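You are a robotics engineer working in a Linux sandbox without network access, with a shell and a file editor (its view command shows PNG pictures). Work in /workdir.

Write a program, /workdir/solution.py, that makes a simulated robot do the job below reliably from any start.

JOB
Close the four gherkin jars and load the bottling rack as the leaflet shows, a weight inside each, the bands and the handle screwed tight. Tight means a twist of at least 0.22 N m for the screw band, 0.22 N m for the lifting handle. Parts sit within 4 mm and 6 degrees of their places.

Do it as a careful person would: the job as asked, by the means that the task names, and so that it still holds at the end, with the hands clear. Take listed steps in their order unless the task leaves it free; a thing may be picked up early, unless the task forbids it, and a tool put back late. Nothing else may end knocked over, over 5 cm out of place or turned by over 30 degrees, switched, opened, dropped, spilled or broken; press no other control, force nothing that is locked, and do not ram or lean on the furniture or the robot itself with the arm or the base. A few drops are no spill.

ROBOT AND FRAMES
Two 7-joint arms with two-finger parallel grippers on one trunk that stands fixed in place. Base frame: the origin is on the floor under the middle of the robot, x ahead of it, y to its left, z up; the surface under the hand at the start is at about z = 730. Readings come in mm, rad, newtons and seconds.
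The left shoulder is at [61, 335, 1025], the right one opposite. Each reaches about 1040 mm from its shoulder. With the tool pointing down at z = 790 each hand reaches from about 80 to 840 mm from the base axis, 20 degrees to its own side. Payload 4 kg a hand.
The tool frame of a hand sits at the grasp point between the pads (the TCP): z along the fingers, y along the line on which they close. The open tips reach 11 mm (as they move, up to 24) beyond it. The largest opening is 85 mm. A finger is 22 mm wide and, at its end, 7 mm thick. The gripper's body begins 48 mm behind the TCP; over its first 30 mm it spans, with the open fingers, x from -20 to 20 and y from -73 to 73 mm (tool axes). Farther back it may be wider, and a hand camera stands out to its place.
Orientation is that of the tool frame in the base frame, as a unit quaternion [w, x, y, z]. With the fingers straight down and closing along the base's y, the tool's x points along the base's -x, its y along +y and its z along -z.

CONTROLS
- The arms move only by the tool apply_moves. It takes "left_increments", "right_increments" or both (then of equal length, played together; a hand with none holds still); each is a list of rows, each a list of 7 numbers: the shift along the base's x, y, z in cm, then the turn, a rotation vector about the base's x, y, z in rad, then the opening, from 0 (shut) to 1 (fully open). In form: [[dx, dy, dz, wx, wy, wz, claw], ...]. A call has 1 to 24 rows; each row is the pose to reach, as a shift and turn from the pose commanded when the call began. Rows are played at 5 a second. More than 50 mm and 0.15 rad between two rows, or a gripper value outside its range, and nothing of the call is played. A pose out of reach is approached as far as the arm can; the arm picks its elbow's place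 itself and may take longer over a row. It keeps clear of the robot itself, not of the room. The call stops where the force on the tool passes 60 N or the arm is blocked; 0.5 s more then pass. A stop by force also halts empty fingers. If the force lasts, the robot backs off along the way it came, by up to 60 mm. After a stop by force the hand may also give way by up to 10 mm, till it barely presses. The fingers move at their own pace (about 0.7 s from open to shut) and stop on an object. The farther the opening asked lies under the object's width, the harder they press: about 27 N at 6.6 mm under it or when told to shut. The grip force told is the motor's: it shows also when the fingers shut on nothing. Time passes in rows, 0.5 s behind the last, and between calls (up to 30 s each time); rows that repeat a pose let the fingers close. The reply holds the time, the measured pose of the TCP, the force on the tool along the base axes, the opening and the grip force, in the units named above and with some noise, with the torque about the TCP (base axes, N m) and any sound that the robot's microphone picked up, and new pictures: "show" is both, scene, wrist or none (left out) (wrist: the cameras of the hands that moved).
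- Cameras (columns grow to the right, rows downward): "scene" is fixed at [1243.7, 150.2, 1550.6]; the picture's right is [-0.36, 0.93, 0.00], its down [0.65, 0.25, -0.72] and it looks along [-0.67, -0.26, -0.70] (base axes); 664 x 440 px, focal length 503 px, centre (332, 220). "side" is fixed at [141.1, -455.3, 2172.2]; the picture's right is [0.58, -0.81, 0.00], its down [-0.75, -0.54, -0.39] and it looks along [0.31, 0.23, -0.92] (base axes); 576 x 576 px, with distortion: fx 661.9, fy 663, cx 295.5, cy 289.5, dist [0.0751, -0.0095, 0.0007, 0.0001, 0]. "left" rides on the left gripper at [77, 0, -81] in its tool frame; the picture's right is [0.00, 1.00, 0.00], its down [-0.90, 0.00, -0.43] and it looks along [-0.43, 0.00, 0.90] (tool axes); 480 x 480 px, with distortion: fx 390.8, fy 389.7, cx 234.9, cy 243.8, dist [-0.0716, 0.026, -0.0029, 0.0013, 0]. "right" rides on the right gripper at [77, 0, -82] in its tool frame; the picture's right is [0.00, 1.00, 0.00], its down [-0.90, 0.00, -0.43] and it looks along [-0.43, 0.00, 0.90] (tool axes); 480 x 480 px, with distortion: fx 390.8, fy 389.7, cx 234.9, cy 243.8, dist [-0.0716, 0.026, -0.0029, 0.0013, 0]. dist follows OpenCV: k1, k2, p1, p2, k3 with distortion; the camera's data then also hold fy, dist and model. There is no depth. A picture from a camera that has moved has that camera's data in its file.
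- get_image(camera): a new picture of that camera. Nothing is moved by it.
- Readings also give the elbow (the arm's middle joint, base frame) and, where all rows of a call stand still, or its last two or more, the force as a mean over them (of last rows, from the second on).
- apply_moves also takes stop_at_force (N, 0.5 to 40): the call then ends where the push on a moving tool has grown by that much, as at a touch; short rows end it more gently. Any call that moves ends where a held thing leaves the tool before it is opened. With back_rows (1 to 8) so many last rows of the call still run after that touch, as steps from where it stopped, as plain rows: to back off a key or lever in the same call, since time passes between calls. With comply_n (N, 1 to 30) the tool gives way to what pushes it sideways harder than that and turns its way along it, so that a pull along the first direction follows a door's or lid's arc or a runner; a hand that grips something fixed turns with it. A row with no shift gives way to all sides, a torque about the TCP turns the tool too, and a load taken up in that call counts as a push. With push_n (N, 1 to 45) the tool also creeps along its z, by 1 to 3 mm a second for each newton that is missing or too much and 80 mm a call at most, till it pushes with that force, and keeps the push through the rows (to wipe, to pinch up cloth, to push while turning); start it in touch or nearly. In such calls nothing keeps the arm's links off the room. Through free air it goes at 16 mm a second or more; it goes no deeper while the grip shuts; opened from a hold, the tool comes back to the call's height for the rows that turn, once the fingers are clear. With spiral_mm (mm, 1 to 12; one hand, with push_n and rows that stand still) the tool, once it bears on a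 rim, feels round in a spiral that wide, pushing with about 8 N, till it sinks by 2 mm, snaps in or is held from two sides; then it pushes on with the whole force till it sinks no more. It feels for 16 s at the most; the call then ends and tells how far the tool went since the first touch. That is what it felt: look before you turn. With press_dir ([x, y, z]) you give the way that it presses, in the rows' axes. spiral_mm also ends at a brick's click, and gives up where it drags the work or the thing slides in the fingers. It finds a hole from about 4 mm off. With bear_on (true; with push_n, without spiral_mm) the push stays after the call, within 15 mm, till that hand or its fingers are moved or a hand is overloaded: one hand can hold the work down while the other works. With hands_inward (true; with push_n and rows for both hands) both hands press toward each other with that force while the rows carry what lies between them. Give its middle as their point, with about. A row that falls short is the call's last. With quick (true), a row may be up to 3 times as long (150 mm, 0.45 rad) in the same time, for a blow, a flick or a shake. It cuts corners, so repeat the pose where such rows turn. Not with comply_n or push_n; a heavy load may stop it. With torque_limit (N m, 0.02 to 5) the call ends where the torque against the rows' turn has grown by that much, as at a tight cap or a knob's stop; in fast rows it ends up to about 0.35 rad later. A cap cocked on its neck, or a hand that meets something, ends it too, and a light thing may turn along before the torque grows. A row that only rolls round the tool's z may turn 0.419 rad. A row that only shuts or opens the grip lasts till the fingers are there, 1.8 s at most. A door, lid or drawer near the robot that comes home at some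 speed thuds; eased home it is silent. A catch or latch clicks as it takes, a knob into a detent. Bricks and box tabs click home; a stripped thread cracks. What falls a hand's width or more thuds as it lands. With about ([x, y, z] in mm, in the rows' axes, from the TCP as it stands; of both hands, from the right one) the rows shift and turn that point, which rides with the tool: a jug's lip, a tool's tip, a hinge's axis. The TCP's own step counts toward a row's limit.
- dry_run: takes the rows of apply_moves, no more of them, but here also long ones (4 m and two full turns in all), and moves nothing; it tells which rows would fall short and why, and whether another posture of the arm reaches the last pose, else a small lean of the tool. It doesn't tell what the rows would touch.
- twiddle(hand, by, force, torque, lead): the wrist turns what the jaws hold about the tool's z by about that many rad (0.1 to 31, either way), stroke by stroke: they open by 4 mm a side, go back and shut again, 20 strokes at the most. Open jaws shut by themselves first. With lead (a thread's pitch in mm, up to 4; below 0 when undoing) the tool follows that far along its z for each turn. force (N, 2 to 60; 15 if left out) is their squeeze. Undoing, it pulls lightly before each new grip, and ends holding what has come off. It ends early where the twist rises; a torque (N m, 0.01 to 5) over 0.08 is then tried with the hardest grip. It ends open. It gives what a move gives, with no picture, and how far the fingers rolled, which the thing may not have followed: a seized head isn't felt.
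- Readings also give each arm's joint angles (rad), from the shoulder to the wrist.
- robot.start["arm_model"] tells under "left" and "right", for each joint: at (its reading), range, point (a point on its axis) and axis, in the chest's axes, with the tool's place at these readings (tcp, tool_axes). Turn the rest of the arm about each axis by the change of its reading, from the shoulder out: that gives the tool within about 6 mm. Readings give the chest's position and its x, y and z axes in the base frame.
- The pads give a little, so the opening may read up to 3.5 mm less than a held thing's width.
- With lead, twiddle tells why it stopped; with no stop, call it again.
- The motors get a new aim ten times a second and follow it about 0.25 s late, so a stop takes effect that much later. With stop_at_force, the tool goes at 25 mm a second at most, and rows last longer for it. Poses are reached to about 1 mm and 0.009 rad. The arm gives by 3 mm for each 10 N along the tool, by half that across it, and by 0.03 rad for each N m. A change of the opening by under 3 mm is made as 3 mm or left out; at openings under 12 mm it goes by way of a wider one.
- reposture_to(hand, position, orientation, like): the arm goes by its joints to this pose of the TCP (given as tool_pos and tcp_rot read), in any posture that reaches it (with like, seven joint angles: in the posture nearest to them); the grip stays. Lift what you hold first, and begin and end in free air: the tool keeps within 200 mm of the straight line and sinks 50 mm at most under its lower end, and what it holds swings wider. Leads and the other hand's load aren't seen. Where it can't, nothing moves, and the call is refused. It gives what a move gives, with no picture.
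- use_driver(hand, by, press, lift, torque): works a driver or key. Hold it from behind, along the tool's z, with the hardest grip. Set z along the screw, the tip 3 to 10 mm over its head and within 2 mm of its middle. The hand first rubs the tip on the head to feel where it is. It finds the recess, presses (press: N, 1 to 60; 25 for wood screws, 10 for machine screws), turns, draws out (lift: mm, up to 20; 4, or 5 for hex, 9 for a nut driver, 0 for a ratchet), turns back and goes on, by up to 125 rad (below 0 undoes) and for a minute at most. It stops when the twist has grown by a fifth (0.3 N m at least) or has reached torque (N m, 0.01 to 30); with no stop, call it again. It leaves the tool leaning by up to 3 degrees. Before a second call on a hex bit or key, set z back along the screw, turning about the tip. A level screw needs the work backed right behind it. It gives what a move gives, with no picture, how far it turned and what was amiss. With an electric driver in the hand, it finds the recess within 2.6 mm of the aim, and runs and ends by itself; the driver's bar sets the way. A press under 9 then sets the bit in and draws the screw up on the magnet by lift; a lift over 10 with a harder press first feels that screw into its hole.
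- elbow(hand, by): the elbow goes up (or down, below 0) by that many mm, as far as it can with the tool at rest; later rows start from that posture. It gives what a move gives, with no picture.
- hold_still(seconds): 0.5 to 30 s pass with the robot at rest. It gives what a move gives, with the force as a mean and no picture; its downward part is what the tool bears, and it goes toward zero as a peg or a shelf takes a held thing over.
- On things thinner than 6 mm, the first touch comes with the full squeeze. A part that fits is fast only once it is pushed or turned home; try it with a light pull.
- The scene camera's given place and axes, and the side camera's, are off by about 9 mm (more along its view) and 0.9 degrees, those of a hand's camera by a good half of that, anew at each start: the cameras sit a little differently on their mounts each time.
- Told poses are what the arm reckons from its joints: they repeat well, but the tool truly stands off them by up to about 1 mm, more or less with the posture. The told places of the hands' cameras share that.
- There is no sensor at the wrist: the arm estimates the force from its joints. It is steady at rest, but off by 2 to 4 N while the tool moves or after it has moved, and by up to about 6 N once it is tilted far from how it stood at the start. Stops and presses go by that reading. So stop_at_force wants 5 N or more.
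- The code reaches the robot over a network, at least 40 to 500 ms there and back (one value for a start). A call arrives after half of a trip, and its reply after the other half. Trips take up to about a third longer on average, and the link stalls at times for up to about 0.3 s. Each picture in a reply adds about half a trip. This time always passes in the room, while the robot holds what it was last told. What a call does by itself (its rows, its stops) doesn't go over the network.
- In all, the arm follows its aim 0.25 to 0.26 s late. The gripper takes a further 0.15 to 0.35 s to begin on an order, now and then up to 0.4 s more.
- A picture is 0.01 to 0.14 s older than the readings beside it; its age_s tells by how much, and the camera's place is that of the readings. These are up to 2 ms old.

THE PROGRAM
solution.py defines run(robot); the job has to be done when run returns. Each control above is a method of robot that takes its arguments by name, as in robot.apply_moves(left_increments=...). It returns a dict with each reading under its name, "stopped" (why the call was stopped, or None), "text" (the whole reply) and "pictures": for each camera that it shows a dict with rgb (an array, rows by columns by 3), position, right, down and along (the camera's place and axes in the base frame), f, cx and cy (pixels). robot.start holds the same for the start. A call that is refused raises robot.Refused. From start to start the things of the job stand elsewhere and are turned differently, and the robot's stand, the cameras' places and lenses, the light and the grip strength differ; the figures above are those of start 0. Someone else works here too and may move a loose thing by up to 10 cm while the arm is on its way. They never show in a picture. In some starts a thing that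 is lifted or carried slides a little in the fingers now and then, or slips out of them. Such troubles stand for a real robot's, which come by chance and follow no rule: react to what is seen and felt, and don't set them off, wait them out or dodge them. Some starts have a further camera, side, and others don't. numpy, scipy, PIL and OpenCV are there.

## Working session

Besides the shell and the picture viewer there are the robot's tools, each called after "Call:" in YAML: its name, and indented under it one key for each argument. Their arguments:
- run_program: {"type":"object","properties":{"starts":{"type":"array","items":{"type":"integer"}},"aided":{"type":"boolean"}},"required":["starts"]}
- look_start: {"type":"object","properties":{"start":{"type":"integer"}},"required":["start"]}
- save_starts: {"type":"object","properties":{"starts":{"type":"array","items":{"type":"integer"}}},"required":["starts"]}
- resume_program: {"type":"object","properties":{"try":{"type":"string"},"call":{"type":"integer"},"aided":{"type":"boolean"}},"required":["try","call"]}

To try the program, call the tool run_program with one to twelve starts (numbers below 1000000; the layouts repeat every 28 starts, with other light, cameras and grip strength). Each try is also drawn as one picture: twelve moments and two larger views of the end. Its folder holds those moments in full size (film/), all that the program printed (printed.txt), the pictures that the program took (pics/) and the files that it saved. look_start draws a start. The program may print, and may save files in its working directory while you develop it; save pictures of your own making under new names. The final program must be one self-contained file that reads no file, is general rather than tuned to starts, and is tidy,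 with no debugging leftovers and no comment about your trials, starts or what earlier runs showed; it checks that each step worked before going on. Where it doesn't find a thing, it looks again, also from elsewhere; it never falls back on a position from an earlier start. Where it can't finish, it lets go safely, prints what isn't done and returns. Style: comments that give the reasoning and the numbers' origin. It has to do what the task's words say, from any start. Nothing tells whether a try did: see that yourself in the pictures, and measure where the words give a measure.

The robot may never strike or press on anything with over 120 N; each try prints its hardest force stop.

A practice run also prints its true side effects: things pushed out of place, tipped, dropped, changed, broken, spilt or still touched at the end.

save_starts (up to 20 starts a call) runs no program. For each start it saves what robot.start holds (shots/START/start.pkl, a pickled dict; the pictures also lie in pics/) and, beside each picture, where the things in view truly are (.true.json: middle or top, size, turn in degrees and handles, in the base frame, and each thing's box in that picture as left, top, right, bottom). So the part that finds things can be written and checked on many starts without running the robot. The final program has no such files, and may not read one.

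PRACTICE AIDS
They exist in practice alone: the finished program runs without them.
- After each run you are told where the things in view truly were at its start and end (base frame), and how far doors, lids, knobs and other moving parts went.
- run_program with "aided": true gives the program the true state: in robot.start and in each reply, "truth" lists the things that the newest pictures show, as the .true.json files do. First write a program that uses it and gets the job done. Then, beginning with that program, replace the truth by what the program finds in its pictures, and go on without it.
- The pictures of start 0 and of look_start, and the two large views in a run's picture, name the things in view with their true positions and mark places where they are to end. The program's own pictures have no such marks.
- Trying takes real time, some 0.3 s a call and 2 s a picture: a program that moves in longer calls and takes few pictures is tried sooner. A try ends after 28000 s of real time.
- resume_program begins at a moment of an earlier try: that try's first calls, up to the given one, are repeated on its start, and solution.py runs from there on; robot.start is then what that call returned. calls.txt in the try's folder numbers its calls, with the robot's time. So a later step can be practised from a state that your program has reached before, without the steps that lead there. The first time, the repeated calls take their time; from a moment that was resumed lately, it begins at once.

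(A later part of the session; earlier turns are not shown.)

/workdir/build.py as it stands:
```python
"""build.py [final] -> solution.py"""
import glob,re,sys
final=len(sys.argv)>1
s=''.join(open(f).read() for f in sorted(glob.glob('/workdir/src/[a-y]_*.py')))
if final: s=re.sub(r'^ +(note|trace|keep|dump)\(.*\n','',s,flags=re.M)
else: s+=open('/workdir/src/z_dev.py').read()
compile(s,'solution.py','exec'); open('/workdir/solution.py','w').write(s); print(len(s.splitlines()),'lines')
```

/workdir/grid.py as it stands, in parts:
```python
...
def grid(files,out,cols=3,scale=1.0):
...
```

Call:
run_program:
  starts: [3018,4005,4006,4009,4018,4021,4029]

```text
start 3018: the program ran to its end; ended at 1053 s after 422 calls; force stops 0; side effects: none; picture: runs/037_start3018/film.png
truly, at the start (base frame, mm): bottling rack middle [610.0, -50.0, 799.0], turned -90.0 degrees; square gherkin jar middle [466.0, 53.0, 775.0], turned -153.0 degrees; pickle weight middle [550.0, 156.0, 740.0], turned 38.0 degrees; glass lid middle [419.0, -80.0, 736.0], turned -161.0 degrees; square gherkin jar middle [788.0, 353.0, 775.0], turned 161.0 degrees; pickle weight middle [391.0, 88.0, 740.0], turned 72.0 degrees; glass lid middle [443.0, 168.0, 736.0], turned 90.0 degrees; square gherkin jar middle [413.0, 296.0, 775.0], turned -24.0 degrees; pickle weight middle [575.0, 90.0, 740.0], turned 174.0 degrees; glass lid middle [758.0, 479.0, 736.0], turned 80.0 degrees; square gherkin jar middle [607.0, 299.0, 775.0], turned 147.0 degrees; pickle weight middle [872.0, 83.0, 740.0], turned -108.0 degrees; glass lid middle [500.0, 461.0, 736.0], turned 78.0 degrees; hold-down ring middle [477.0, -331.0, 739.0], turned 103.0 degrees; screw band middle [717.0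, -240.0, 741.0], turned 157.0 degrees; screw band middle [687.0, -341.0, 741.0], turned 21.0 degrees
truly, at the end (base frame, mm): bottling rack middle [551.0, -29.0, 799.0], turned -94.0 degrees; square gherkin jar middle [595.0, -79.0, 782.0], turned 177.0 degrees; pickle weight middle [601.0, 16.0, 809.0], turned -75.0 degrees; glass lid middle [501.0, -73.0, 827.0], turned -142.0 degrees; square gherkin jar middle [501.0, -73.0, 782.0], turned 177.0 degrees; pickle weight middle [506.0, 20.0, 809.0], turned 66.0 degrees; glass lid middle [506.0, 20.0, 827.0], turned 80.0 degrees; square gherkin jar middle [507.0, 20.0, 782.0], turned -4.0 degrees; pickle weight middle [501.0, -72.0, 809.0], turned -161.0 degrees; glass lid middle [595.0, -79.0, 827.0], turned 142.0 degrees; square gherkin jar middle [601.0, 15.0, 782.0], turned 87.0 degrees; pickle weight middle [596.0, -80.0, 809.0], turned -26.0 degrees; glass lid middle [602.0, 15.0, 827.0], turned -43.0 degrees; hold-down ring middle [551.0, -28.0, 845.0], turned 86.0 degrees; screw band middle [507.0, 20.0, 824.0], turned -149.0 degrees; screw band middle [601.0, 15.0, 824.0], turned -137.0 degrees
Setback: the fingers didn't get hold of the weight
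The band is tight after 1.5 turns: 0.49 N m.
The band is tight after 1.6 turns: 0.68 N m.
The band is tight after 1.6 turns: 0.59 N m.
The band is tight after 1.6 turns: 0.62 N m.
The handle is tight after 4.1 turns: 0.52 N m.
The rack is loaded, with the bands and the handle tight.

start 4005: the program ran to its end; ended at 1168 s after 434 calls; force stops 0; side effects: none; picture: runs/037_start4005/film.png
truly, at the start (base frame, mm): bottling rack middle [799.0, -82.0, 799.0], turned 97.0 degrees; square gherkin jar middle [468.0, -21.0, 775.0], turned 106.0 degrees; pickle weight middle [451.0, -199.0, 740.0], turned -166.0 degrees; glass lid middle [480.0, 225.0, 736.0], turned -142.0 degrees; square gherkin jar middle [641.0, 50.0, 775.0], turned 97.0 degrees; pickle weight middle [621.0, 141.0, 740.0], turned -26.0 degrees; glass lid middle [560.0, -250.0, 736.0], turned 50.0 degrees; square gherkin jar middle [841.0, 273.0, 775.0], turned -144.0 degrees; pickle weight middle [655.0, 250.0, 740.0], turned -27.0 degrees; glass lid middle [560.0, 221.0, 736.0], turned 78.0 degrees; square gherkin jar middle [740.0, 366.0, 775.0], turned 56.0 degrees; pickle weight middle [881.0, 109.0, 740.0], turned 170.0 degrees; glass lid middle [592.0, 374.0, 736.0], turned -39.0 degrees; hold-down ring middle [470.0, -447.0, 739.0], turned -169.0 degrees; screw band middle [693.0, -289.0, 741.0], turned 72.0 degrees; screw band middle [447.0, -308.0, 741.0], turned 74.0 degrees
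truly, at the end (base frame, mm): bottling rack middle [570.0, 1.0, 799.0], turned 99.0 degrees; square gherkin jar middle [516.0, 40.0, 782.0], turned 100.0 degrees; pickle weight middle [531.0, -54.0, 809.0], turned -101.0 degrees; glass lid middle [516.0, 40.0, 827.0], turned -164.0 degrees; square gherkin jar middle [609.0, 54.0, 782.0], turned 100.0 degrees; pickle weight middle [516.0, 39.0, 809.0], turned 13.0 degrees; glass lid middle [531.0, -54.0, 827.0], turned 69.0 degrees; square gherkin jar middle [531.0, -54.0, 782.0], turned -171.0 degrees; pickle weight middle [609.0, 52.0, 809.0], turned -107.0 degrees; glass lid middle [609.0, 54.0, 827.0], turned -5.0 degrees; square gherkin jar middle [623.0, -39.0, 782.0], turned 99.0 degrees; pickle weight middle [624.0, -40.0, 809.0], turned -100.0 degrees; glass lid middle [623.0, -40.0, 827.0], turned -23.0 degrees; hold-down ring middle [570.0, 1.0, 845.0], turned -172.0 degrees; screw band middle [609.0, 54.0, 824.0], turned -162.0 degrees; screw band middle [531.0, -54.0, 824.0], turned -84.0 degrees
Setback: the jar has slipped
The band is tight after 1.5 turns: 0.77 N m.
The band is tight after 1.6 turns: 0.70 N m.
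The band is tight after 1.5 turns: 0.61 N m.
The band is tight after 1.6 turns: 0.73 N m.
The handle is tight after 4.0 turns: 0.50 N m.
The rack is loaded, with the bands and the handle tight.

start 4006: the program ran to its end; ended at 1198 s after 438 calls; force stops 0; side effects: none; picture: runs/037_start4006/film.png
truly, at the start (base frame, mm): bottling rack middle [660.0, 0.0, 799.0], turned -90.0 degrees; square gherkin jar middle [723.0, 178.0, 775.0], turned -30.0 degrees; pickle weight middle [869.0, 27.0, 740.0], turned -51.0 degrees; glass lid middle [617.0, 317.0, 736.0], turned 9.0 degrees; square gherkin jar middle [699.0, 353.0, 775.0], turned 25.0 degrees; pickle weight middle [462.0, 313.0, 740.0], turned 140.0 degrees; glass lid middle [566.0, 181.0, 736.0], turned 83.0 degrees; square gherkin jar middle [596.0, 537.0, 775.0], turned -180.0 degrees; pickle weight middle [737.0, 537.0, 740.0], turned 58.0 degrees; glass lid middle [920.0, 434.0, 736.0], turned -71.0 degrees; square gherkin jar middle [569.0, 406.0, 775.0], turned 141.0 degrees; pickle weight middle [466.0, 117.0, 740.0], turned 74.0 degrees; glass lid middle [474.0, 506.0, 736.0], turned 72.0 degrees; hold-down ring middle [630.0, -394.0, 739.0], turned 94.0 degrees; screw band middle [488.0, -50.0, 741.0], turned 85.0 degrees; screw band middle [832.0, -67.0, 741.0], turned 170.0 degrees
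truly, at the end (base frame, mm): bottling rack middle [561.0, -8.0, 799.0], turned -89.0 degrees; square gherkin jar middle [609.0, -55.0, 782.0], turned 1.0 degrees; pickle weight middle [608.0, -54.0, 809.0], turned 41.0 degrees; glass lid middle [607.0, 39.0, 827.0], turned -99.0 degrees; square gherkin jar middle [515.0, -56.0, 782.0], turned 1.0 degrees; pickle weight middle [513.0, 39.0, 809.0], turned 109.0 degrees; glass lid middle [514.0, -57.0, 827.0], turned 154.0 degrees; square gherkin jar middle [608.0, 39.0, 782.0], turned 91.0 degrees; pickle weight middle [607.0, 39.0, 809.0], turned -59.0 degrees; glass lid middle [608.0, -54.0, 827.0], turned -7.0 degrees; square gherkin jar middle [513.0, 38.0, 782.0], turned 91.0 degrees; pickle weight middle [514.0, -57.0, 809.0], turned 130.0 degrees; hold-down ring middle [562.0, -8.0, 845.0], turned 91.0 degrees; screw band middle [515.0, -56.0, 824.0], turned -82.0 degrees; screw band middle [608.0, 39.0, 824.0], turned 23.0 degrees; screw band middle [513.0, 38.0, 824.0], turned 9.0 degrees
Setback: the jar has slipped
Setback: the jar has slipped
The band is tight after 1.5 turns: 0.55 N m.
The band is tight after 1.6 turns: 0.88 N m.
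The band is tight after 1.6 turns: 0.58 N m.
The band is tight after 1.5 turns: 0.61 N m.
The handle is tight after 4.0 turns: 0.57 N m.
The rack is loaded, with the bands and the handle tight.

start 4009: the program ran to its end; ended at 1057 s after 366 calls; force stops 0; side effects: none; picture: runs/037_start4009/film.png
truly, at the start (base frame, mm): bottling rack middle [588.0, -89.0, 799.0], turned -103.0 degrees; square gherkin jar middle [669.0, 82.0, 775.0], turned -84.0 degrees; pickle weight middle [385.0, 140.0, 740.0], turned 167.0 degrees; glass lid middle [444.0, 235.0, 736.0], turned -39.0 degrees; square gherkin jar middle [852.0, -32.0, 775.0], turned -10.0 degrees; pickle weight middle [547.0, 449.0, 740.0], turned -59.0 degrees; glass lid middle [606.0, 176.0, 736.0], turned -23.0 degrees; square gherkin jar middle [501.0, 81.0, 775.0], turned -59.0 degrees; pickle weight middle [708.0, 192.0, 740.0], turned -105.0 degrees; glass lid middle [516.0, 341.0, 736.0], turned 89.0 degrees; square gherkin jar middle [596.0, 88.0, 775.0], turned 1.0 degrees; pickle weight middle [540.0, 258.0, 740.0], turned 5.0 degrees; glass lid middle [812.0, 191.0, 736.0], turned 155.0 degrees; hold-down ring middle [467.0, -296.0, 739.0], turned 82.0 degrees; screw band middle [759.0, 20.0, 741.0], turned 151.0 degrees; screw band middle [651.0, -295.0, 741.0], turned 32.0 degrees
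truly, at the end (base frame, mm): bottling rack middle [509.0, -82.0, 799.0], turned -102.0 degrees; square gherkin jar middle [545.0, -138.0, 782.0], turned -102.0 degrees; pickle weight middle [476.0, -25.0, 809.0], turned 72.0 degrees; glass lid middle [474.0, -26.0, 827.0], turned -70.0 degrees; square gherkin jar middle [453.0, -118.0, 782.0], turned -12.0 degrees; pickle weight middle [453.0, -119.0, 809.0], turned -63.0 degrees; glass lid middle [545.0, -138.0, 827.0], turned 57.0 degrees; square gherkin jar middle [474.0, -26.0, 782.0], turned -102.0 degrees; pickle weight middle [546.0, -138.0, 809.0], turned -28.0 degrees; glass lid middle [566.0, -47.0, 827.0], turned -25.0 degrees; square gherkin jar middle [566.0, -46.0, 782.0], turned -12.0 degrees; pickle weight middle [567.0, -47.0, 809.0], turned -101.0 degrees; glass lid middle [454.0, -118.0, 827.0], turned 172.0 degrees; hold-down ring middle [509.0, -81.0, 845.0], turned 77.0 degrees; screw band middle [474.0, -26.0, 824.0], turned -56.0 degrees; screw band middle [566.0, -46.0, 824.0], turned -164.0 degrees
The band is tight after 1.6 turns: 0.77 N m.
The band is tight after 1.6 turns: 0.72 N m.
The band is tight after 1.6 turns: 0.56 N m.
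The band is tight after 1.5 turns: 0.69 N m.
The handle is tight after 4.0 turns: 0.59 N m.
The rack is loaded, with the bands and the handle tight.

start 4018: the program ran to its end; ended at 1304 s after 457 calls; force stops 0; side effects: none; picture: runs/037_start4018/film.png
truly, at the start (base frame, mm): bottling rack middle [705.0, -103.0, 799.0], turned -84.0 degrees; square gherkin jar middle [739.0, 256.0, 775.0], turned 58.0 degrees; pickle weight middle [610.0, 387.0, 740.0], turned -177.0 degrees; glass lid middle [659.0, 55.0, 736.0], turned 153.0 degrees; square gherkin jar middle [842.0, 234.0, 775.0], turned -6.0 degrees; pickle weight middle [698.0, 432.0, 740.0], turned -72.0 degrees; glass lid middle [487.0, 46.0, 736.0], turned -52.0 degrees; square gherkin jar middle [936.0, 61.0, 775.0], turned 173.0 degrees; pickle weight middle [540.0, 396.0, 740.0], turned -21.0 degrees; glass lid middle [742.0, 343.0, 736.0], turned 43.0 degrees; square gherkin jar middle [628.0, 226.0, 775.0], turned -54.0 degrees; pickle weight middle [532.0, 312.0, 740.0], turned -141.0 degrees; glass lid middle [580.0, 115.0, 736.0], turned -120.0 degrees; hold-down ring middle [581.0, -529.0, 739.0], turned -100.0 degrees; screw band middle [590.0, -290.0, 741.0], turned -104.0 degrees; screw band middle [758.0, -311.0, 741.0], turned 39.0 degrees
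truly, at the end (base frame, mm): bottling rack middle [582.0, 1.0, 799.0], turned -90.0 degrees; square gherkin jar middle [535.0, 47.0, 782.0], turned 90.0 degrees; pickle weight middle [629.0, -46.0, 809.0], turned -97.0 degrees; glass lid middle [536.0, -47.0, 827.0], turned -148.0 degrees; square gherkin jar middle [629.0, -46.0, 782.0], turned 1.0 degrees; pickle weight middle [536.0, -48.0, 809.0], turned -70.0 degrees; glass lid middle [535.0, 47.0, 827.0], turned -60.0 degrees; square gherkin jar middle [536.0, -47.0, 782.0], turned -89.0 degrees; pickle weight middle [628.0, 48.0, 809.0], turned -139.0 degrees; glass lid middle [628.0, 48.0, 827.0], turned -60.0 degrees; square gherkin jar middle [628.0, 48.0, 782.0], turned -89.0 degrees; pickle weight middle [535.0, 47.0, 809.0], turned -177.0 degrees; glass lid middle [629.0, -46.0, 827.0], turned -30.0 degrees; hold-down ring middle [582.0, 0.0, 845.0], turned -90.0 degrees; screw band middle [629.0, -46.0, 824.0], turned 77.0 degrees; screw band middle [628.0, 48.0, 824.0], turned -159.0 degrees
Setback: the rack is no longer where it was
Setback: the jar has slipped
The band is tight after 1.6 turns: 0.58 N m.
The band is tight after 1.5 turns: 0.77 N m.
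The band is tight after 1.6 turns: 0.75 N m.
The band is tight after 1.5 turns: 0.92 N m.
The handle is tight after 4.1 turns: 0.58 N m.
The rack is loaded, with the bands and the handle tight.

start 4021: the program ran to its end; ended at 1115 s after 454 calls; force stops 0; side effects: none; picture: runs/037_start4021/film.png
truly, at the start (base frame, mm): bottling rack middle [820.0, 32.0, 799.0], turned -147.0 degrees; square gherkin jar middle [759.0, 260.0, 775.0], turned 4.0 degrees; pickle weight middle [622.0, -91.0, 740.0], turned -111.0 degrees; glass lid middle [565.0, 131.0, 736.0], turned 148.0 degrees; square gherkin jar middle [495.0, 248.0, 775.0], turned 1.0 degrees; pickle weight middle [495.0, 98.0, 740.0], turned -6.0 degrees; glass lid middle [674.0, 207.0, 736.0], turned -123.0 degrees; square gherkin jar middle [614.0, 529.0, 775.0], turned -155.0 degrees; pickle weight middle [533.0, 378.0, 740.0], turned -167.0 degrees; glass lid middle [786.0, 394.0, 736.0], turned -2.0 degrees; square gherkin jar middle [661.0, 387.0, 775.0], turned -138.0 degrees; pickle weight middle [557.0, 28.0, 740.0], turned 86.0 degrees; glass lid middle [523.0, 458.0, 736.0], turned -14.0 degrees; hold-down ring middle [531.0, -371.0, 739.0], turned -66.0 degrees; screw band middle [640.0, 32.0, 741.0], turned 146.0 degrees; screw band middle [731.0, -267.0, 741.0], turned -47.0 degrees
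truly, at the end (base frame, mm): bottling rack middle [601.0, 1.0, 799.0], turned -155.0 degrees; square gherkin jar middle [577.0, -62.0, 782.0], turned 25.0 degrees; pickle weight middle [662.0, -21.0, 809.0], turned 10.0 degrees; glass lid middle [663.0, -21.0, 827.0], turned 158.0 degrees; square gherkin jar middle [624.0, 63.0, 782.0], turned -65.0 degrees; pickle weight middle [577.0, -61.0, 809.0], turned 80.0 degrees; glass lid middle [538.0, 24.0, 827.0], turned -129.0 degrees; square gherkin jar middle [538.0, 24.0, 782.0], turned -155.0 degrees; pickle weight middle [625.0, 64.0, 809.0], turned 115.0 degrees; glass lid middle [577.0, -61.0, 827.0], turned 37.0 degrees; square gherkin jar middle [664.0, -22.0, 782.0], turned -155.0 degrees; pickle weight middle [537.0, 24.0, 809.0], turned 84.0 degrees; glass lid middle [624.0, 63.0, 827.0], turned -103.0 degrees; hold-down ring middle [601.0, 1.0, 845.0], turned -66.0 degrees; screw band middle [624.0, 63.0, 824.0], turned -179.0 degrees; screw band middle [538.0, 24.0, 824.0], turned 126.0 degrees
The band is tight after 1.6 turns: 0.66 N m.
The band is tight after 1.5 turns: 0.65 N m.
The band is tight after 1.6 turns: 0.61 N m.
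The band is tight after 1.5 turns: 0.53 N m.
The handle is tight after 4.0 turns: 0.54 N m.
The rack is loaded, with the bands and the handle tight.

start 4029: the program ran to its end; ended at 1077 s after 397 calls; force stops 0; side effects: none; picture: runs/037_start4029/film.png
truly, at the start (base frame, mm): bottling rack middle [596.0, -166.0, 799.0], turned -94.0 degrees; square gherkin jar middle [663.0, 8.0, 775.0], turned -151.0 degrees; pickle weight middle [448.0, -63.0, 740.0], turned -158.0 degrees; glass lid middle [424.0, -248.0, 736.0], turned 25.0 degrees; square gherkin jar middle [759.0, 55.0, 775.0], turned 76.0 degrees; pickle weight middle [402.0, 228.0, 740.0], turned 85.0 degrees; glass lid middle [557.0, 110.0, 736.0], turned -162.0 degrees; square gherkin jar middle [818.0, -161.0, 775.0], turned 58.0 degrees; pickle weight middle [407.0, 135.0, 740.0], turned -3.0 degrees; glass lid middle [629.0, 151.0, 736.0], turned 1.0 degrees; square gherkin jar middle [824.0, 274.0, 775.0], turned 148.0 degrees; pickle weight middle [542.0, 193.0, 740.0], turned -90.0 degrees; glass lid middle [469.0, 103.0, 736.0], turned 90.0 degrees; hold-down ring middle [477.0, -544.0, 739.0], turned -128.0 degrees; screw band middle [516.0, -339.0, 741.0], turned 36.0 degrees; screw band middle [608.0, -369.0, 741.0], turned -84.0 degrees
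truly, at the end (base frame, mm): bottling rack middle [490.0, -99.0, 799.0], turned -95.0 degrees; square gherkin jar middle [540.0, -57.0, 782.0], turned 176.0 degrees; pickle weight middle [438.0, -144.0, 809.0], turned -127.0 degrees; glass lid middle [439.0, -144.0, 827.0], turned 91.0 degrees; square gherkin jar middle [533.0, -150.0, 782.0], turned 86.0 degrees; glass lid middle [533.0, -149.0, 827.0], turned -167.0 degrees; square gherkin jar middle [439.0, -143.0, 782.0], turned 85.0 degrees; glass lid middle [540.0, -56.0, 827.0], turned -92.0 degrees; square gherkin jar middle [448.0, -48.0, 782.0], turned 175.0 degrees; pickle weight middle [533.0, -149.0, 809.0], turned -12.0 degrees; glass lid middle [448.0, -49.0, 827.0], turned 70.0 degrees; hold-down ring middle [490.0, -100.0, 845.0], turned -95.0 degrees; screw band middle [533.0, -150.0, 824.0], turned -149.0 degrees; screw band middle [439.0, -143.0, 824.0], turned 113.0 degrees; screw band middle [540.0, -57.0, 824.0], turned -8.0 degrees; screw band middle [448.0, -48.0, 824.0], turned 0.0 degrees
The band is tight after 1.5 turns: 0.74 N m.
The band is tight after 1.6 turns: 0.67 N m.
The band is tight after 1.5 turns: 0.67 N m.
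The band is tight after 1.6 turns: 0.67 N m.
The handle is tight after 4.0 turns: 0.58 N m.
The rack is loaded, with the bands and the handle tight.
```

```bash
cd /workdir && diff -r src /tmp/src_v9 && echo same; grep -h "placed weight\|HITCH" runs/037_start4029/notes.txt; for s in 3018 4005 4006 4018; do echo == $s; grep -B2 -A1 "HITCH" runs/037_start$s/notes.txt | cut -c1-200; done; cat t/ends.py
```

```text
same
104 321 placed weight 0.47 [-0.56  0.12] in rack [-47.4 -47.4] light 0.44
111 339 placed weight 0.45 [ 0.17 -0.25] in rack [-46.9  47.4] light 0.51
119 363 placed weight 0.48 [-0.23  0.07] in rack [47.4 47.6] light 0.66
127 386 placed weight 0.46 [-0.12  0.39] in rack [ 47.2 -47.4] light 0.55
== 3018
92 282 look weight left 0.6 [502.1 216.5] [0.1 0.3] 0.0 lean 0 merit 9.3
92 282 rival 0
94 286 HITCH the fingers didn't get hold of the weight 
111 335 find rack 0.3 [0.54, 0.13, 0.13]
== 4005
88 262 rival 0.62
91 271 slip jar 30.4 [689. 157. 785.]
91 271 HITCH the jar has slipped 
108 322 find rack 0.3 [0.65, 0.2, 0.18, 0.16, 0.14]
== 4006
64 207 rival 0.67
67 217 slip jar 0.0 [592. 231. 784.]
67 217 HITCH the jar has slipped 
84 267 find rack 0.3 [0.63, 0.18, 0.15, 0.09, 0.08]
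--
92 303 rival 0.7
95 313 slip jar 41.6 [540. 157. 801.]
95 313 HITCH the jar has slipped 
105 341 elbow right 0.435 [-0.9  0.   0.3]
== 4018
48 156 look rack right 0.18 [ 697.7 -108.7] [-6.7 -5.8] -0.6 lean 0 merit 7.0
48 156 rival 0
48 156 HITCH the rack is no longer where it was 
65 210 find rack 0.3 [0.57, 0.18, 0.17, 0.14, 0.14]
--
126 405 rival 0.59
129 414 slip jar 41.2 [696. 167. 786.]
129 414 HITCH the jar has slipped 
146 468 find rack 0.3 [0.62, 0.17, 0.15, 0.15, 0.13]
"""ends.py 025 : last wrist picture of each try with the model laid over it, and the twists"""
from lab import *
import re
ims=[]
for d in sorted(glob.glob(f'/workdir/runs/{sys.argv[1]}*'),key=lambda d:int(d.split('start')[1])):
    run=d.split('/')[-1]; V=loadviews(run); n=max(V); v=getview(run,n,V); st=v.d['state']
    im=overlay(v,[(shape_of(map(mkthing,st['assembly'][-6:])),(0,255,0),[])],1.0); cv2.putText(im,run[9:],(5,20),0,.7,(0,0,255),2); ims.append(im)
    L=open(d+'/notes.txt').read().splitlines(); out=[]
    for i,l in enumerate(L):
        w=l.split()
        if w[2]=='stroke': turned=w[3]
        if w[2]=='tight': out.append('%s@%s'%(max(map(float,re.findall(r'\[(.*?)\]',l)[0].split())),turned))
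    print(run,*out)
grid.grid(ims,'/tmp/g.png',4)
```

View /workdir/runs/037_start4029/film.png

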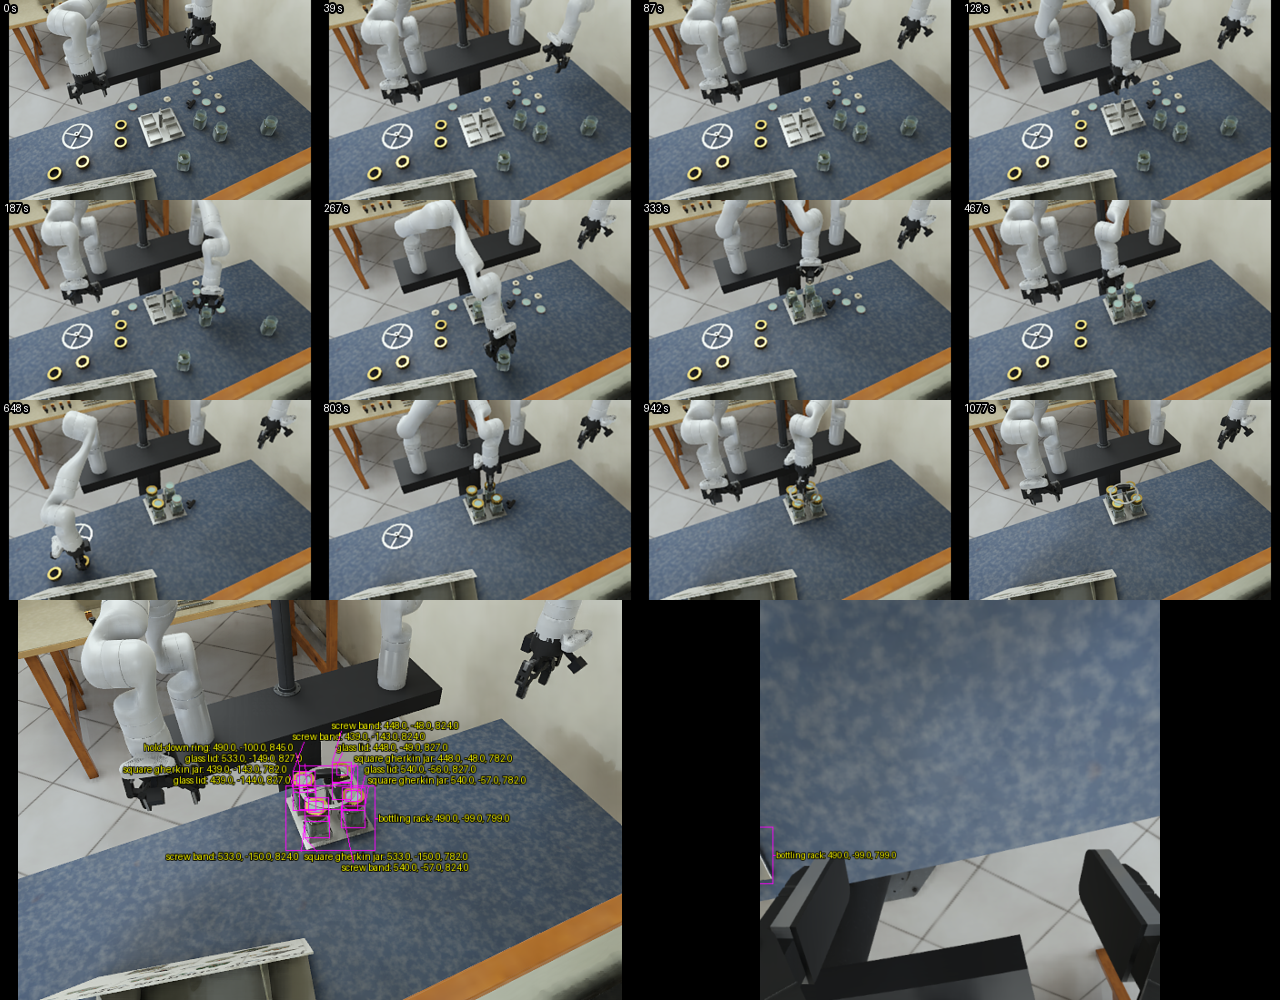

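```bash
cd /workdir && python3 build.py final && python3 t/lint.py; cp solution.py /tmp/final_v9.py; grep -n "open(\|pickle\|note(\|trace(\|keep(\|dump(" solution.py; awk 'length>120' solution.py | wc -l
```

```text
1768 lines
0
```

Call:
run_program:
  starts: [5000,5001,5002,5003,5004,5005,5006]

```text
start 5000: the program ran to its end; ended at 1067 s after 395 calls; force stops 0; side effects: none; picture: runs/038_start5000/film.png
truly, at the start (base frame, mm): bottling rack middle [588.0, -55.0, 799.0], turned -94.0 degrees; square gherkin jar middle [681.0, 258.0, 775.0], turned -22.0 degrees; pickle weight middle [354.0, 67.0, 740.0], turned 161.0 degrees; glass lid middle [430.0, 78.0, 736.0], turned -27.0 degrees; square gherkin jar middle [593.0, 201.0, 775.0], turned -102.0 degrees; pickle weight middle [525.0, 222.0, 740.0], turned 89.0 degrees; glass lid middle [436.0, 286.0, 736.0], turned 31.0 degrees; square gherkin jar middle [540.0, 331.0, 775.0], turned 165.0 degrees; pickle weight middle [727.0, -2.0, 740.0], turned 62.0 degrees; glass lid middle [427.0, -77.0, 736.0], turned -22.0 degrees; square gherkin jar middle [796.0, 357.0, 775.0], turned -57.0 degrees; pickle weight middle [580.0, 413.0, 740.0], turned -115.0 degrees; glass lid middle [457.0, 458.0, 736.0], turned -40.0 degrees; hold-down ring middle [449.0, -442.0, 739.0], turned 68.0 degrees; screw band middle [519.0, 112.0, 741.0], turned 77.0 degrees; screw band middle [408.0, -273.0, 741.0], turned -114.0 degrees
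truly, at the end (base frame, mm): bottling rack middle [539.0, -40.0, 799.0], turned -99.0 degrees; square gherkin jar middle [578.0, -93.0, 782.0], turned -9.0 degrees; pickle weight middle [500.0, 14.0, 809.0], turned 169.0 degrees; glass lid middle [578.0, -94.0, 827.0], turned 62.0 degrees; square gherkin jar middle [594.0, -2.0, 782.0], turned 172.0 degrees; pickle weight middle [594.0, -1.0, 809.0], turned -20.0 degrees; glass lid middle [501.0, 13.0, 827.0], turned 8.0 degrees; square gherkin jar middle [501.0, 14.0, 782.0], turned 81.0 degrees; pickle weight middle [577.0, -94.0, 809.0], turned 151.0 degrees; glass lid middle [487.0, -79.0, 827.0], turned 82.0 degrees; square gherkin jar middle [486.0, -79.0, 782.0], turned -98.0 degrees; pickle weight middle [486.0, -80.0, 809.0], turned -109.0 degrees; glass lid middle [594.0, -1.0, 827.0], turned -169.0 degrees; hold-down ring middle [539.0, -41.0, 845.0], turned 81.0 degrees; screw band middle [501.0, 14.0, 824.0], turned 166.0 degrees; screw band middle [486.0, -79.0, 824.0], turned 77.0 degrees
Setback: the rack isn't where it was
The band is tight after 1.6 turns: 0.61 N m.
The band is tight after 1.6 turns: 0.83 N m.
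The band is tight after 1.6 turns: 0.69 N m.
The band is tight after 1.5 turns: 0.54 N m.
The handle is tight after 4.1 turns: 0.70 N m.
The rack is loaded, with the bands and the handle tight.

start 5001: the program ran to its end; ended at 1117 s after 435 calls; force stops 0; side effects: none; picture: runs/038_start5001/film.png
truly, at the start (base frame, mm): bottling rack middle [820.0, 32.0, 799.0], turned -147.0 degrees; square gherkin jar middle [759.0, 260.0, 775.0], turned 4.0 degrees; pickle weight middle [622.0, -91.0, 740.0], turned -111.0 degrees; glass lid middle [565.0, 131.0, 736.0], turned 148.0 degrees; square gherkin jar middle [495.0, 248.0, 775.0], turned 1.0 degrees; pickle weight middle [495.0, 98.0, 740.0], turned -6.0 degrees; glass lid middle [674.0, 207.0, 736.0], turned -123.0 degrees; square gherkin jar middle [614.0, 529.0, 775.0], turned -155.0 degrees; pickle weight middle [533.0, 378.0, 740.0], turned -167.0 degrees; glass lid middle [786.0, 394.0, 736.0], turned -2.0 degrees; square gherkin jar middle [661.0, 387.0, 775.0], turned -138.0 degrees; pickle weight middle [557.0, 28.0, 740.0], turned 86.0 degrees; glass lid middle [523.0, 458.0, 736.0], turned -14.0 degrees; hold-down ring middle [531.0, -371.0, 739.0], turned -66.0 degrees; screw band middle [640.0, 32.0, 741.0], turned 146.0 degrees; screw band middle [731.0, -267.0, 741.0], turned -47.0 degrees
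truly, at the end (base frame, mm): bottling rack middle [612.0, -3.0, 799.0], turned -154.0 degrees; square gherkin jar middle [591.0, -65.0, 782.0], turned 27.0 degrees; pickle weight middle [675.0, -25.0, 809.0], turned 7.0 degrees; glass lid middle [591.0, -65.0, 827.0], turned 126.0 degrees; square gherkin jar middle [633.0, 60.0, 782.0], turned -64.0 degrees; pickle weight middle [549.0, 20.0, 809.0], turned -8.0 degrees; glass lid middle [549.0, 19.0, 827.0], turned -128.0 degrees; square gherkin jar middle [550.0, 19.0, 782.0], turned -153.0 degrees; pickle weight middle [634.0, 61.0, 809.0], turned 118.0 degrees; glass lid middle [676.0, -24.0, 827.0], turned 81.0 degrees; square gherkin jar middle [675.0, -24.0, 782.0], turned -153.0 degrees; pickle weight middle [591.0, -65.0, 809.0], turned 123.0 degrees; glass lid middle [633.0, 60.0, 827.0], turned -104.0 degrees; hold-down ring middle [612.0, -2.0, 845.0], turned -65.0 degrees; screw band middle [633.0, 60.0, 824.0], turned -47.0 degrees; screw band middle [550.0, 19.0, 824.0], turned 129.0 degrees
Setback: there is no free way for the hand
The band is tight after 1.6 turns: 0.54 N m.
The band is tight after 1.6 turns: 0.55 N m.
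The band is tight after 1.5 turns: 0.60 N m.
The band is tight after 1.5 turns: 0.57 N m.
The handle is tight after 4.0 turns: 0.53 N m.
The rack is loaded, with the bands and the handle tight.

start 5002: the program ran to its end; ended at 1018 s after 401 calls; force stops 0; side effects: none; picture: runs/038_start5002/film.png
truly, at the start (base frame, mm): bottling rack middle [609.0, 28.0, 799.0], turned -87.0 degrees; square gherkin jar middle [624.0, 559.0, 775.0], turned 27.0 degrees; pickle weight middle [807.0, 43.0, 740.0], turned 79.0 degrees; glass lid middle [450.0, 297.0, 736.0], turned 129.0 degrees; square gherkin jar middle [594.0, 295.0, 775.0], turned -154.0 degrees; pickle weight middle [582.0, 424.0, 740.0], turned 1.0 degrees; glass lid middle [444.0, 90.0, 736.0], turned 163.0 degrees; square gherkin jar middle [738.0, 392.0, 775.0], turned 2.0 degrees; pickle weight middle [685.0, 211.0, 740.0], turned 9.0 degrees; glass lid middle [512.0, 380.0, 736.0], turned -107.0 degrees; square gherkin jar middle [785.0, 294.0, 775.0], turned 50.0 degrees; pickle weight middle [503.0, 522.0, 740.0], turned 20.0 degrees; glass lid middle [512.0, 181.0, 736.0], turned 177.0 degrees; hold-down ring middle [474.0, -314.0, 739.0], turned -101.0 degrees; screw band middle [585.0, -178.0, 741.0], turned 2.0 degrees; screw band middle [449.0, -89.0, 741.0], turned 15.0 degrees
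truly, at the end (base frame, mm): bottling rack middle [530.0, 49.0, 799.0], turned -84.0 degrees; square gherkin jar middle [573.0, 100.0, 782.0], turned -83.0 degrees; pickle weight middle [490.0, -3.0, 809.0], turned 112.0 degrees; glass lid middle [573.0, 100.0, 827.0], turned 27.0 degrees; square gherkin jar middle [479.0, 90.0, 782.0], turned -173.0 degrees; glass lid middle [480.0, 90.0, 827.0], turned 156.0 degrees; square gherkin jar middle [582.0, 8.0, 782.0], turned 7.0 degrees; pickle weight middle [583.0, 8.0, 809.0], turned 101.0 degrees; glass lid middle [582.0, 8.0, 827.0], turned -87.0 degrees; square gherkin jar middle [489.0, -3.0, 782.0], turned 97.0 degrees; glass lid middle [490.0, -3.0, 827.0], turned 128.0 degrees; hold-down ring middle [531.0, 49.0, 845.0], turned -83.0 degrees; screw band middle [573.0, 100.0, 824.0], turned 160.0 degrees; screw band middle [489.0, -3.0, 824.0], turned -64.0 degrees; screw band middle [582.0, 8.0, 824.0], turned -99.0 degrees; screw band middle [479.0, 90.0, 824.0], turned -103.0 degrees
The band is tight after 1.6 turns: 0.57 N m.
The band is tight after 1.5 turns: 0.61 N m.
The band is tight after 1.5 turns: 0.65 N m.
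The band is tight after 1.6 turns: 0.59 N m.
The handle is tight after 4.0 turns: 0.68 N m.
The rack is loaded, with the bands and the handle tight.

start 5003: the program ran to its end; ended at 937 s after 373 calls; force stops 0; side effects: none; picture: runs/038_start5003/film.png
truly, at the start (base frame, mm): bottling rack middle [630.0, -37.0, 799.0], turned 85.0 degrees; square gherkin jar middle [542.0, 137.0, 775.0], turned 28.0 degrees; pickle weight middle [505.0, 240.0, 740.0], turned -62.0 degrees; glass lid middle [704.0, 132.0, 736.0], turned -106.0 degrees; square gherkin jar middle [647.0, 224.0, 775.0], turned -135.0 degrees; pickle weight middle [492.0, 430.0, 740.0], turned -109.0 degrees; glass lid middle [434.0, 284.0, 736.0], turned -99.0 degrees; square gherkin jar middle [773.0, 289.0, 775.0], turned -1.0 degrees; pickle weight middle [824.0, 70.0, 740.0], turned 3.0 degrees; glass lid middle [881.0, 205.0, 736.0], turned 167.0 degrees; square gherkin jar middle [882.0, 309.0, 775.0], turned -121.0 degrees; pickle weight middle [729.0, 383.0, 740.0], turned 179.0 degrees; glass lid middle [635.0, 360.0, 736.0], turned -125.0 degrees; hold-down ring middle [532.0, -518.0, 739.0], turned 148.0 degrees; screw band middle [625.0, -281.0, 741.0], turned -19.0 degrees; screw band middle [788.0, -95.0, 741.0], turned 73.0 degrees
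truly, at the end (base frame, mm): bottling rack middle [561.0, -9.0, 799.0], turned 85.0 degrees; square gherkin jar middle [519.0, 42.0, 782.0], turned -4.0 degrees; pickle weight middle [610.0, 33.0, 809.0], turned -167.0 degrees; glass lid middle [604.0, -62.0, 827.0], turned -23.0 degrees; square gherkin jar middle [611.0, 33.0, 782.0], turned 175.0 degrees; pickle weight middle [518.0, 42.0, 809.0], turned -156.0 degrees; glass lid middle [518.0, 42.0, 827.0], turned -121.0 degrees; square gherkin jar middle [604.0, -61.0, 782.0], turned -5.0 degrees; pickle weight middle [509.0, -53.0, 809.0], turned 22.0 degrees; glass lid middle [509.0, -53.0, 827.0], turned -171.0 degrees; square gherkin jar middle [509.0, -53.0, 782.0], turned -94.0 degrees; pickle weight middle [605.0, -62.0, 809.0], turned -107.0 degrees; glass lid middle [610.0, 33.0, 827.0], turned 121.0 degrees; hold-down ring middle [561.0, -10.0, 845.0], turned 175.0 degrees; screw band middle [604.0, -61.0, 824.0], turned 157.0 degrees; screw band middle [519.0, 42.0, 824.0], turned -147.0 degrees
The band is tight after 1.5 turns: 0.78 N m.
The band is tight after 1.6 turns: 0.57 N m.
The band is tight after 1.6 turns: 0.75 N m.
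The band is tight after 1.5 turns: 0.53 N m.
The handle is tight after 4.0 turns: 0.57 N m.
The rack is loaded, with the bands and the handle tight.

start 5004: the program ran to its end; ended at 919 s after 345 calls; force stops 0; side effects: none; picture: runs/038_start5004/film.png
truly, at the start (base frame, mm): bottling rack middle [567.0, -29.0, 799.0], turned -91.0 degrees; square gherkin jar middle [807.0, 277.0, 775.0], turned -36.0 degrees; pickle weight middle [381.0, 381.0, 740.0], turned -112.0 degrees; glass lid middle [414.0, -10.0, 736.0], turned -21.0 degrees; square gherkin jar middle [753.0, 130.0, 775.0], turned 25.0 degrees; pickle weight middle [412.0, 130.0, 740.0], turned -139.0 degrees; glass lid middle [418.0, -144.0, 736.0], turned -2.0 degrees; square gherkin jar middle [541.0, 432.0, 775.0], turned 20.0 degrees; pickle weight middle [560.0, 334.0, 740.0], turned 148.0 degrees; glass lid middle [547.0, 192.0, 736.0], turned 168.0 degrees; square gherkin jar middle [642.0, 263.0, 775.0], turned -87.0 degrees; pickle weight middle [373.0, 303.0, 740.0], turned -85.0 degrees; glass lid middle [474.0, 248.0, 736.0], turned -101.0 degrees; hold-down ring middle [459.0, -365.0, 739.0], turned -88.0 degrees; screw band middle [739.0, -75.0, 741.0], turned -43.0 degrees; screw band middle [621.0, -210.0, 741.0], turned 140.0 degrees
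truly, at the end (base frame, mm): bottling rack middle [567.0, -29.0, 799.0], turned -91.0 degrees; square gherkin jar middle [518.0, -76.0, 782.0], turned 0.0 degrees; pickle weight middle [520.0, 19.0, 809.0], turned -158.0 degrees; glass lid middle [612.0, -77.0, 827.0], turned 114.0 degrees; square gherkin jar middle [613.0, -78.0, 782.0], turned -1.0 degrees; pickle weight middle [518.0, -76.0, 809.0], turned -99.0 degrees; glass lid middle [518.0, -76.0, 827.0], turned 28.0 degrees; square gherkin jar middle [521.0, 18.0, 782.0], turned 0.0 degrees; pickle weight middle [614.0, 15.0, 809.0], turned 40.0 degrees; glass lid middle [613.0, 17.0, 827.0], turned 72.0 degrees; square gherkin jar middle [614.0, 16.0, 782.0], turned 179.0 degrees; pickle weight middle [614.0, -78.0, 809.0], turned -82.0 degrees; glass lid middle [520.0, 18.0, 827.0], turned -123.0 degrees; hold-down ring middle [566.0, -29.0, 845.0], turned -91.0 degrees; screw band middle [521.0, 18.0, 824.0], turned 79.0 degrees; screw band middle [613.0, -78.0, 824.0], turned -55.0 degrees
The band is tight after 1.5 turns: 0.72 N m.
The band is tight after 1.5 turns: 0.81 N m.
The band is tight after 1.6 turns: 0.74 N m.
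The band is tight after 1.5 turns: 0.50 N m.
The handle is tight after 4.0 turns: 0.55 N m.
The rack is loaded, with the bands and the handle tight.

start 5005: the program ran to its end; ended at 1042 s after 411 calls; force stops 0; side effects: none; picture: runs/038_start5005/film.png
truly, at the start (base frame, mm): bottling rack middle [604.0, -151.0, 799.0], turned -91.0 degrees; square gherkin jar middle [762.0, 28.0, 775.0], turned 14.0 degrees; pickle weight middle [426.0, 47.0, 740.0], turned -14.0 degrees; glass lid middle [435.0, -69.0, 736.0], turned 40.0 degrees; square gherkin jar middle [690.0, 120.0, 775.0], turned -8.0 degrees; pickle weight middle [645.0, -11.0, 740.0], turned 42.0 degrees; glass lid middle [528.0, 127.0, 736.0], turned -71.0 degrees; square gherkin jar middle [521.0, -15.0, 775.0], turned 83.0 degrees; pickle weight middle [729.0, 212.0, 740.0], turned 71.0 degrees; glass lid middle [755.0, 322.0, 736.0], turned -60.0 degrees; square gherkin jar middle [636.0, 285.0, 775.0], turned 8.0 degrees; pickle weight middle [536.0, 249.0, 740.0], turned -108.0 degrees; glass lid middle [434.0, 235.0, 736.0], turned -74.0 degrees; hold-down ring middle [450.0, -422.0, 739.0], turned -84.0 degrees; screw band middle [811.0, -85.0, 741.0], turned 144.0 degrees; screw band middle [592.0, -340.0, 741.0], turned -84.0 degrees
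truly, at the end (base frame, mm): bottling rack middle [570.0, 1.0, 799.0], turned -91.0 degrees; square gherkin jar middle [522.0, -45.0, 782.0], turned 0.0 degrees; pickle weight middle [522.0, 49.0, 809.0], turned -69.0 degrees; glass lid middle [522.0, -45.0, 827.0], turned 77.0 degrees; square gherkin jar middle [617.0, -48.0, 782.0], turned 0.0 degrees; pickle weight middle [616.0, -49.0, 809.0], turned 135.0 degrees; glass lid middle [617.0, -48.0, 827.0], turned 32.0 degrees; square gherkin jar middle [523.0, 49.0, 782.0], turned 0.0 degrees; pickle weight middle [523.0, -44.0, 809.0], turned 93.0 degrees; glass lid middle [617.0, 45.0, 827.0], turned -166.0 degrees; square gherkin jar middle [618.0, 46.0, 782.0], turned -90.0 degrees; pickle weight middle [617.0, 45.0, 809.0], turned 155.0 degrees; glass lid middle [522.0, 49.0, 827.0], turned -94.0 degrees; hold-down ring middle [570.0, 0.0, 845.0], turned -89.0 degrees; screw band middle [523.0, 49.0, 824.0], turned -64.0 degrees; screw band middle [617.0, -48.0, 824.0], turned 100.0 degrees
The band is tight after 1.6 turns: 0.48 N m.
The band is tight after 1.5 turns: 0.58 N m.
The band is tight after 1.5 turns: 0.61 N m.
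The band is tight after 1.6 turns: 0.49 N m.
The handle is tight after 4.0 turns: 0.53 N m.
The rack is loaded, with the bands and the handle tight.

start 5006: the program ran to its end; ended at 1132 s after 374 calls; force stops 0; side effects: none; picture: runs/038_start5006/film.png
truly, at the start (base frame, mm): bottling rack middle [610.0, -50.0, 799.0], turned -90.0 degrees; square gherkin jar middle [466.0, 53.0, 775.0], turned -153.0 degrees; pickle weight middle [550.0, 156.0, 740.0], turned 38.0 degrees; glass lid middle [419.0, -80.0, 736.0], turned -161.0 degrees; square gherkin jar middle [788.0, 353.0, 775.0], turned 161.0 degrees; pickle weight middle [391.0, 88.0, 740.0], turned 72.0 degrees; glass lid middle [443.0, 168.0, 736.0], turned 90.0 degrees; square gherkin jar middle [413.0, 296.0, 775.0], turned -24.0 degrees; pickle weight middle [575.0, 90.0, 740.0], turned 174.0 degrees; glass lid middle [758.0, 479.0, 736.0], turned 80.0 degrees; square gherkin jar middle [607.0, 299.0, 775.0], turned 147.0 degrees; pickle weight middle [872.0, 83.0, 740.0], turned -108.0 degrees; glass lid middle [500.0, 461.0, 736.0], turned 78.0 degrees; hold-down ring middle [477.0, -331.0, 739.0], turned 103.0 degrees; screw band middle [717.0, -240.0, 741.0], turned 157.0 degrees; screw band middle [687.0, -341.0, 741.0], turned 21.0 degrees
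truly, at the end (base frame, mm): bottling rack middle [550.0, -30.0, 799.0], turned -88.0 degrees; square gherkin jar middle [598.0, -75.0, 782.0], turned -178.0 degrees; pickle weight middle [599.0, -75.0, 809.0], turned 133.0 degrees; glass lid middle [504.0, -80.0, 827.0], turned -132.0 degrees; square gherkin jar middle [504.0, -80.0, 782.0], turned -178.0 degrees; pickle weight middle [502.0, 15.0, 809.0], turned 69.0 degrees; glass lid middle [501.0, 13.0, 827.0], turned 78.0 degrees; square gherkin jar middle [500.0, 14.0, 782.0], turned 2.0 degrees; pickle weight middle [594.0, 19.0, 809.0], turned 88.0 degrees; glass lid middle [597.0, -75.0, 827.0], turned 80.0 degrees; square gherkin jar middle [594.0, 17.0, 782.0], turned 92.0 degrees; pickle weight middle [504.0, -80.0, 809.0], turned -82.0 degrees; glass lid middle [594.0, 18.0, 827.0], turned -31.0 degrees; hold-down ring middle [549.0, -30.0, 845.0], turned 93.0 degrees; screw band middle [500.0, 14.0, 824.0], turned -144.0 degrees; screw band middle [594.0, 17.0, 824.0], turned -128.0 degrees
Setback: the fingers didn't get hold of the weight
The band is tight after 1.6 turns: 0.78 N m.
The band is tight after 1.6 turns: 0.75 N m.
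The band is tight after 1.6 turns: 0.69 N m.
The band is tight after 1.6 turns: 0.74 N m.
The handle is tight after 4.0 turns: 0.51 N m.
The rack is loaded, with the bands and the handle tight.
```

```bash
cd /workdir && export PYTHONPATH=$PYTHONPATH:/workdir; cat > t/last.py <<'E'
"""last.py 038 : the last wrist picture that each try took"""
import glob,sys,os,cv2,grid
ims=[]
for d in sorted(sum((glob.glob(f'/workdir/runs/{a}_*') for a in sys.argv[1:]),[])):
    fs=[f for f in glob.glob(d+'/pics/*.png') if f.endswith(('left.png','right.png'))]
    f=max(fs,key=lambda f:int(os.path.basename(f).split('_')[0]))
    im=cv2.imread(f); cv2.putText(im,d.split('start')[1],(5,22),0,.8,(0,0,255),2); ims.append(im)
grid.grid(ims,'/tmp/g.png',4)
E
python3 t/last.py 038; sed -n '92,96p' runs/037_start3018/trace.txt | cut -c1-230; grep "scene\|look weight" runs/037_start3018/notes.txt | cut -c1-420; cat runs/038_start5001/calls.txt | head -5 | cut -c1-200
```

```text
92 281.8 left 11 aim [501.94, 216.26, 819.48, 2.93, 0.0] err [-0.4, -0.3, -0.3] rot 0.2 w 32.0 F [0.7, 0.0, -2.4] T -0.06 q [0.218, 0.632, -0.045, 1.789, 0.037, 0.721, -0.077] elbow [303.9, 281.0, 1364.0]   []
93 284.9 left 5 aim [502.07, 216.54, 762.48, 2.93, 0.0] err [-0.1, 0.5, -0.1] rot 0.1 w 31.7 F [-0.7, -1.8, -1.0] T 0.03 q [0.222, 0.744, -0.037, 1.82, 0.044, 0.579, -0.079] elbow [339.0, 272.9, 1335.0] {'stop_at_force': 8.0}  []
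94 286.4 left 2 aim [502.07, 216.54, 762.48, 2.93, 0.0] err [-0.1, 0.5, -0.1] rot 0.1 w 0.0 F [-0.6, -1.6, -1.2] T 0.03 q [0.222, 0.744, -0.037, 1.82, 0.044, 0.579, -0.079] elbow [339.0, 272.9, 1335.0]   []
95 287.8 left 2 aim [502.07, 216.54, 762.48, 2.93, 0.0] err [0.0, 0.5, 0.0] rot 0.1 w 8.1 F [-0.7, -1.8, -1.1] T 0.03 q [0.222, 0.744, -0.037, 1.82, 0.044, 0.579, -0.079] elbow [339.0, 272.9, 1335.0]   []
96 290.4 left 10 aim [502.1, 217.0, 950.0, 2.94, 0.0] err [-0.4, 0.3, 0.3] rot 0.2 w 8.1 F [-0.2, -0.8, 0.0] T 0.07 q [0.208, 0.438, -0.056, 1.618, 0.024, 1.086, -0.065] elbow [234.9, 299.0, 1405.8]   []
25 81 scene [('rack', 610, -51), ('band', 717, -241), ('band', 491, -481), ('band', 687, -342), ('band', 624, -481), ('lid', 443, 167), ('lid', 757, 478), ('lid', 419, -80), ('lid', 499, 460), ('weight', 871, 82), ('weight', 550, 155), ('weight', 575, 89), ('weight', 391, 86), ('jar', 789, 354), ('jar', 607, 298), ('jar', 413, 296), ('jar', 466, 52), ('ring', 478, -332), ('handle', 414, -179)] cpu 14
34 120 look weight right 0.67 [575.4  88.6] [ 0.5 -0.3] 0.0 lean 0 merit 7.2
85 266 look weight left 0.6 [391.  87.] [-0.1  0.8] 0.0 lean 0 merit 9.8
92 282 look weight left 0.6 [502.1 216.5] [0.1 0.3] 0.0 lean 0 merit 9.3
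111 335 scene [('rack', 551, -30), ('band', 687, -342), ('band', 717, -241), ('band', 491, -481), ('band', 623, -481), ('lid', 757, 479), ('lid', 442, 167), ('lid', 419, -81), ('lid', 500, 460), ('weight', 870, 82), ('weight', 564, 253), ('weight', 550, 155), ('ring', 477, -332), ('handle', 414, -179)] cpu 27
113 349 look weight right 0.66 [550.5 154.9] [0.9 0.3] 0.0 lean 0 merit 9.3
121 373 look weight left 0.6 [564.5 253.3] [0.6 0.6] 0.0 lean 0 merit 8.8
128 392 look weight left 0.71 [871.6  83. ] [1.4 0.5] 0.0 lean 35 merit 5.3
135 407 look weight left 0.62 [700.9 138.8] [ 0.5 -0.4] 0.0 lean 0 merit 7.1
1 5.4 s apply_moves
2 6.4 s apply_moves
3 11.4 s apply_moves
4 13.1 s apply_moves
5 17.2 s apply_moves
```

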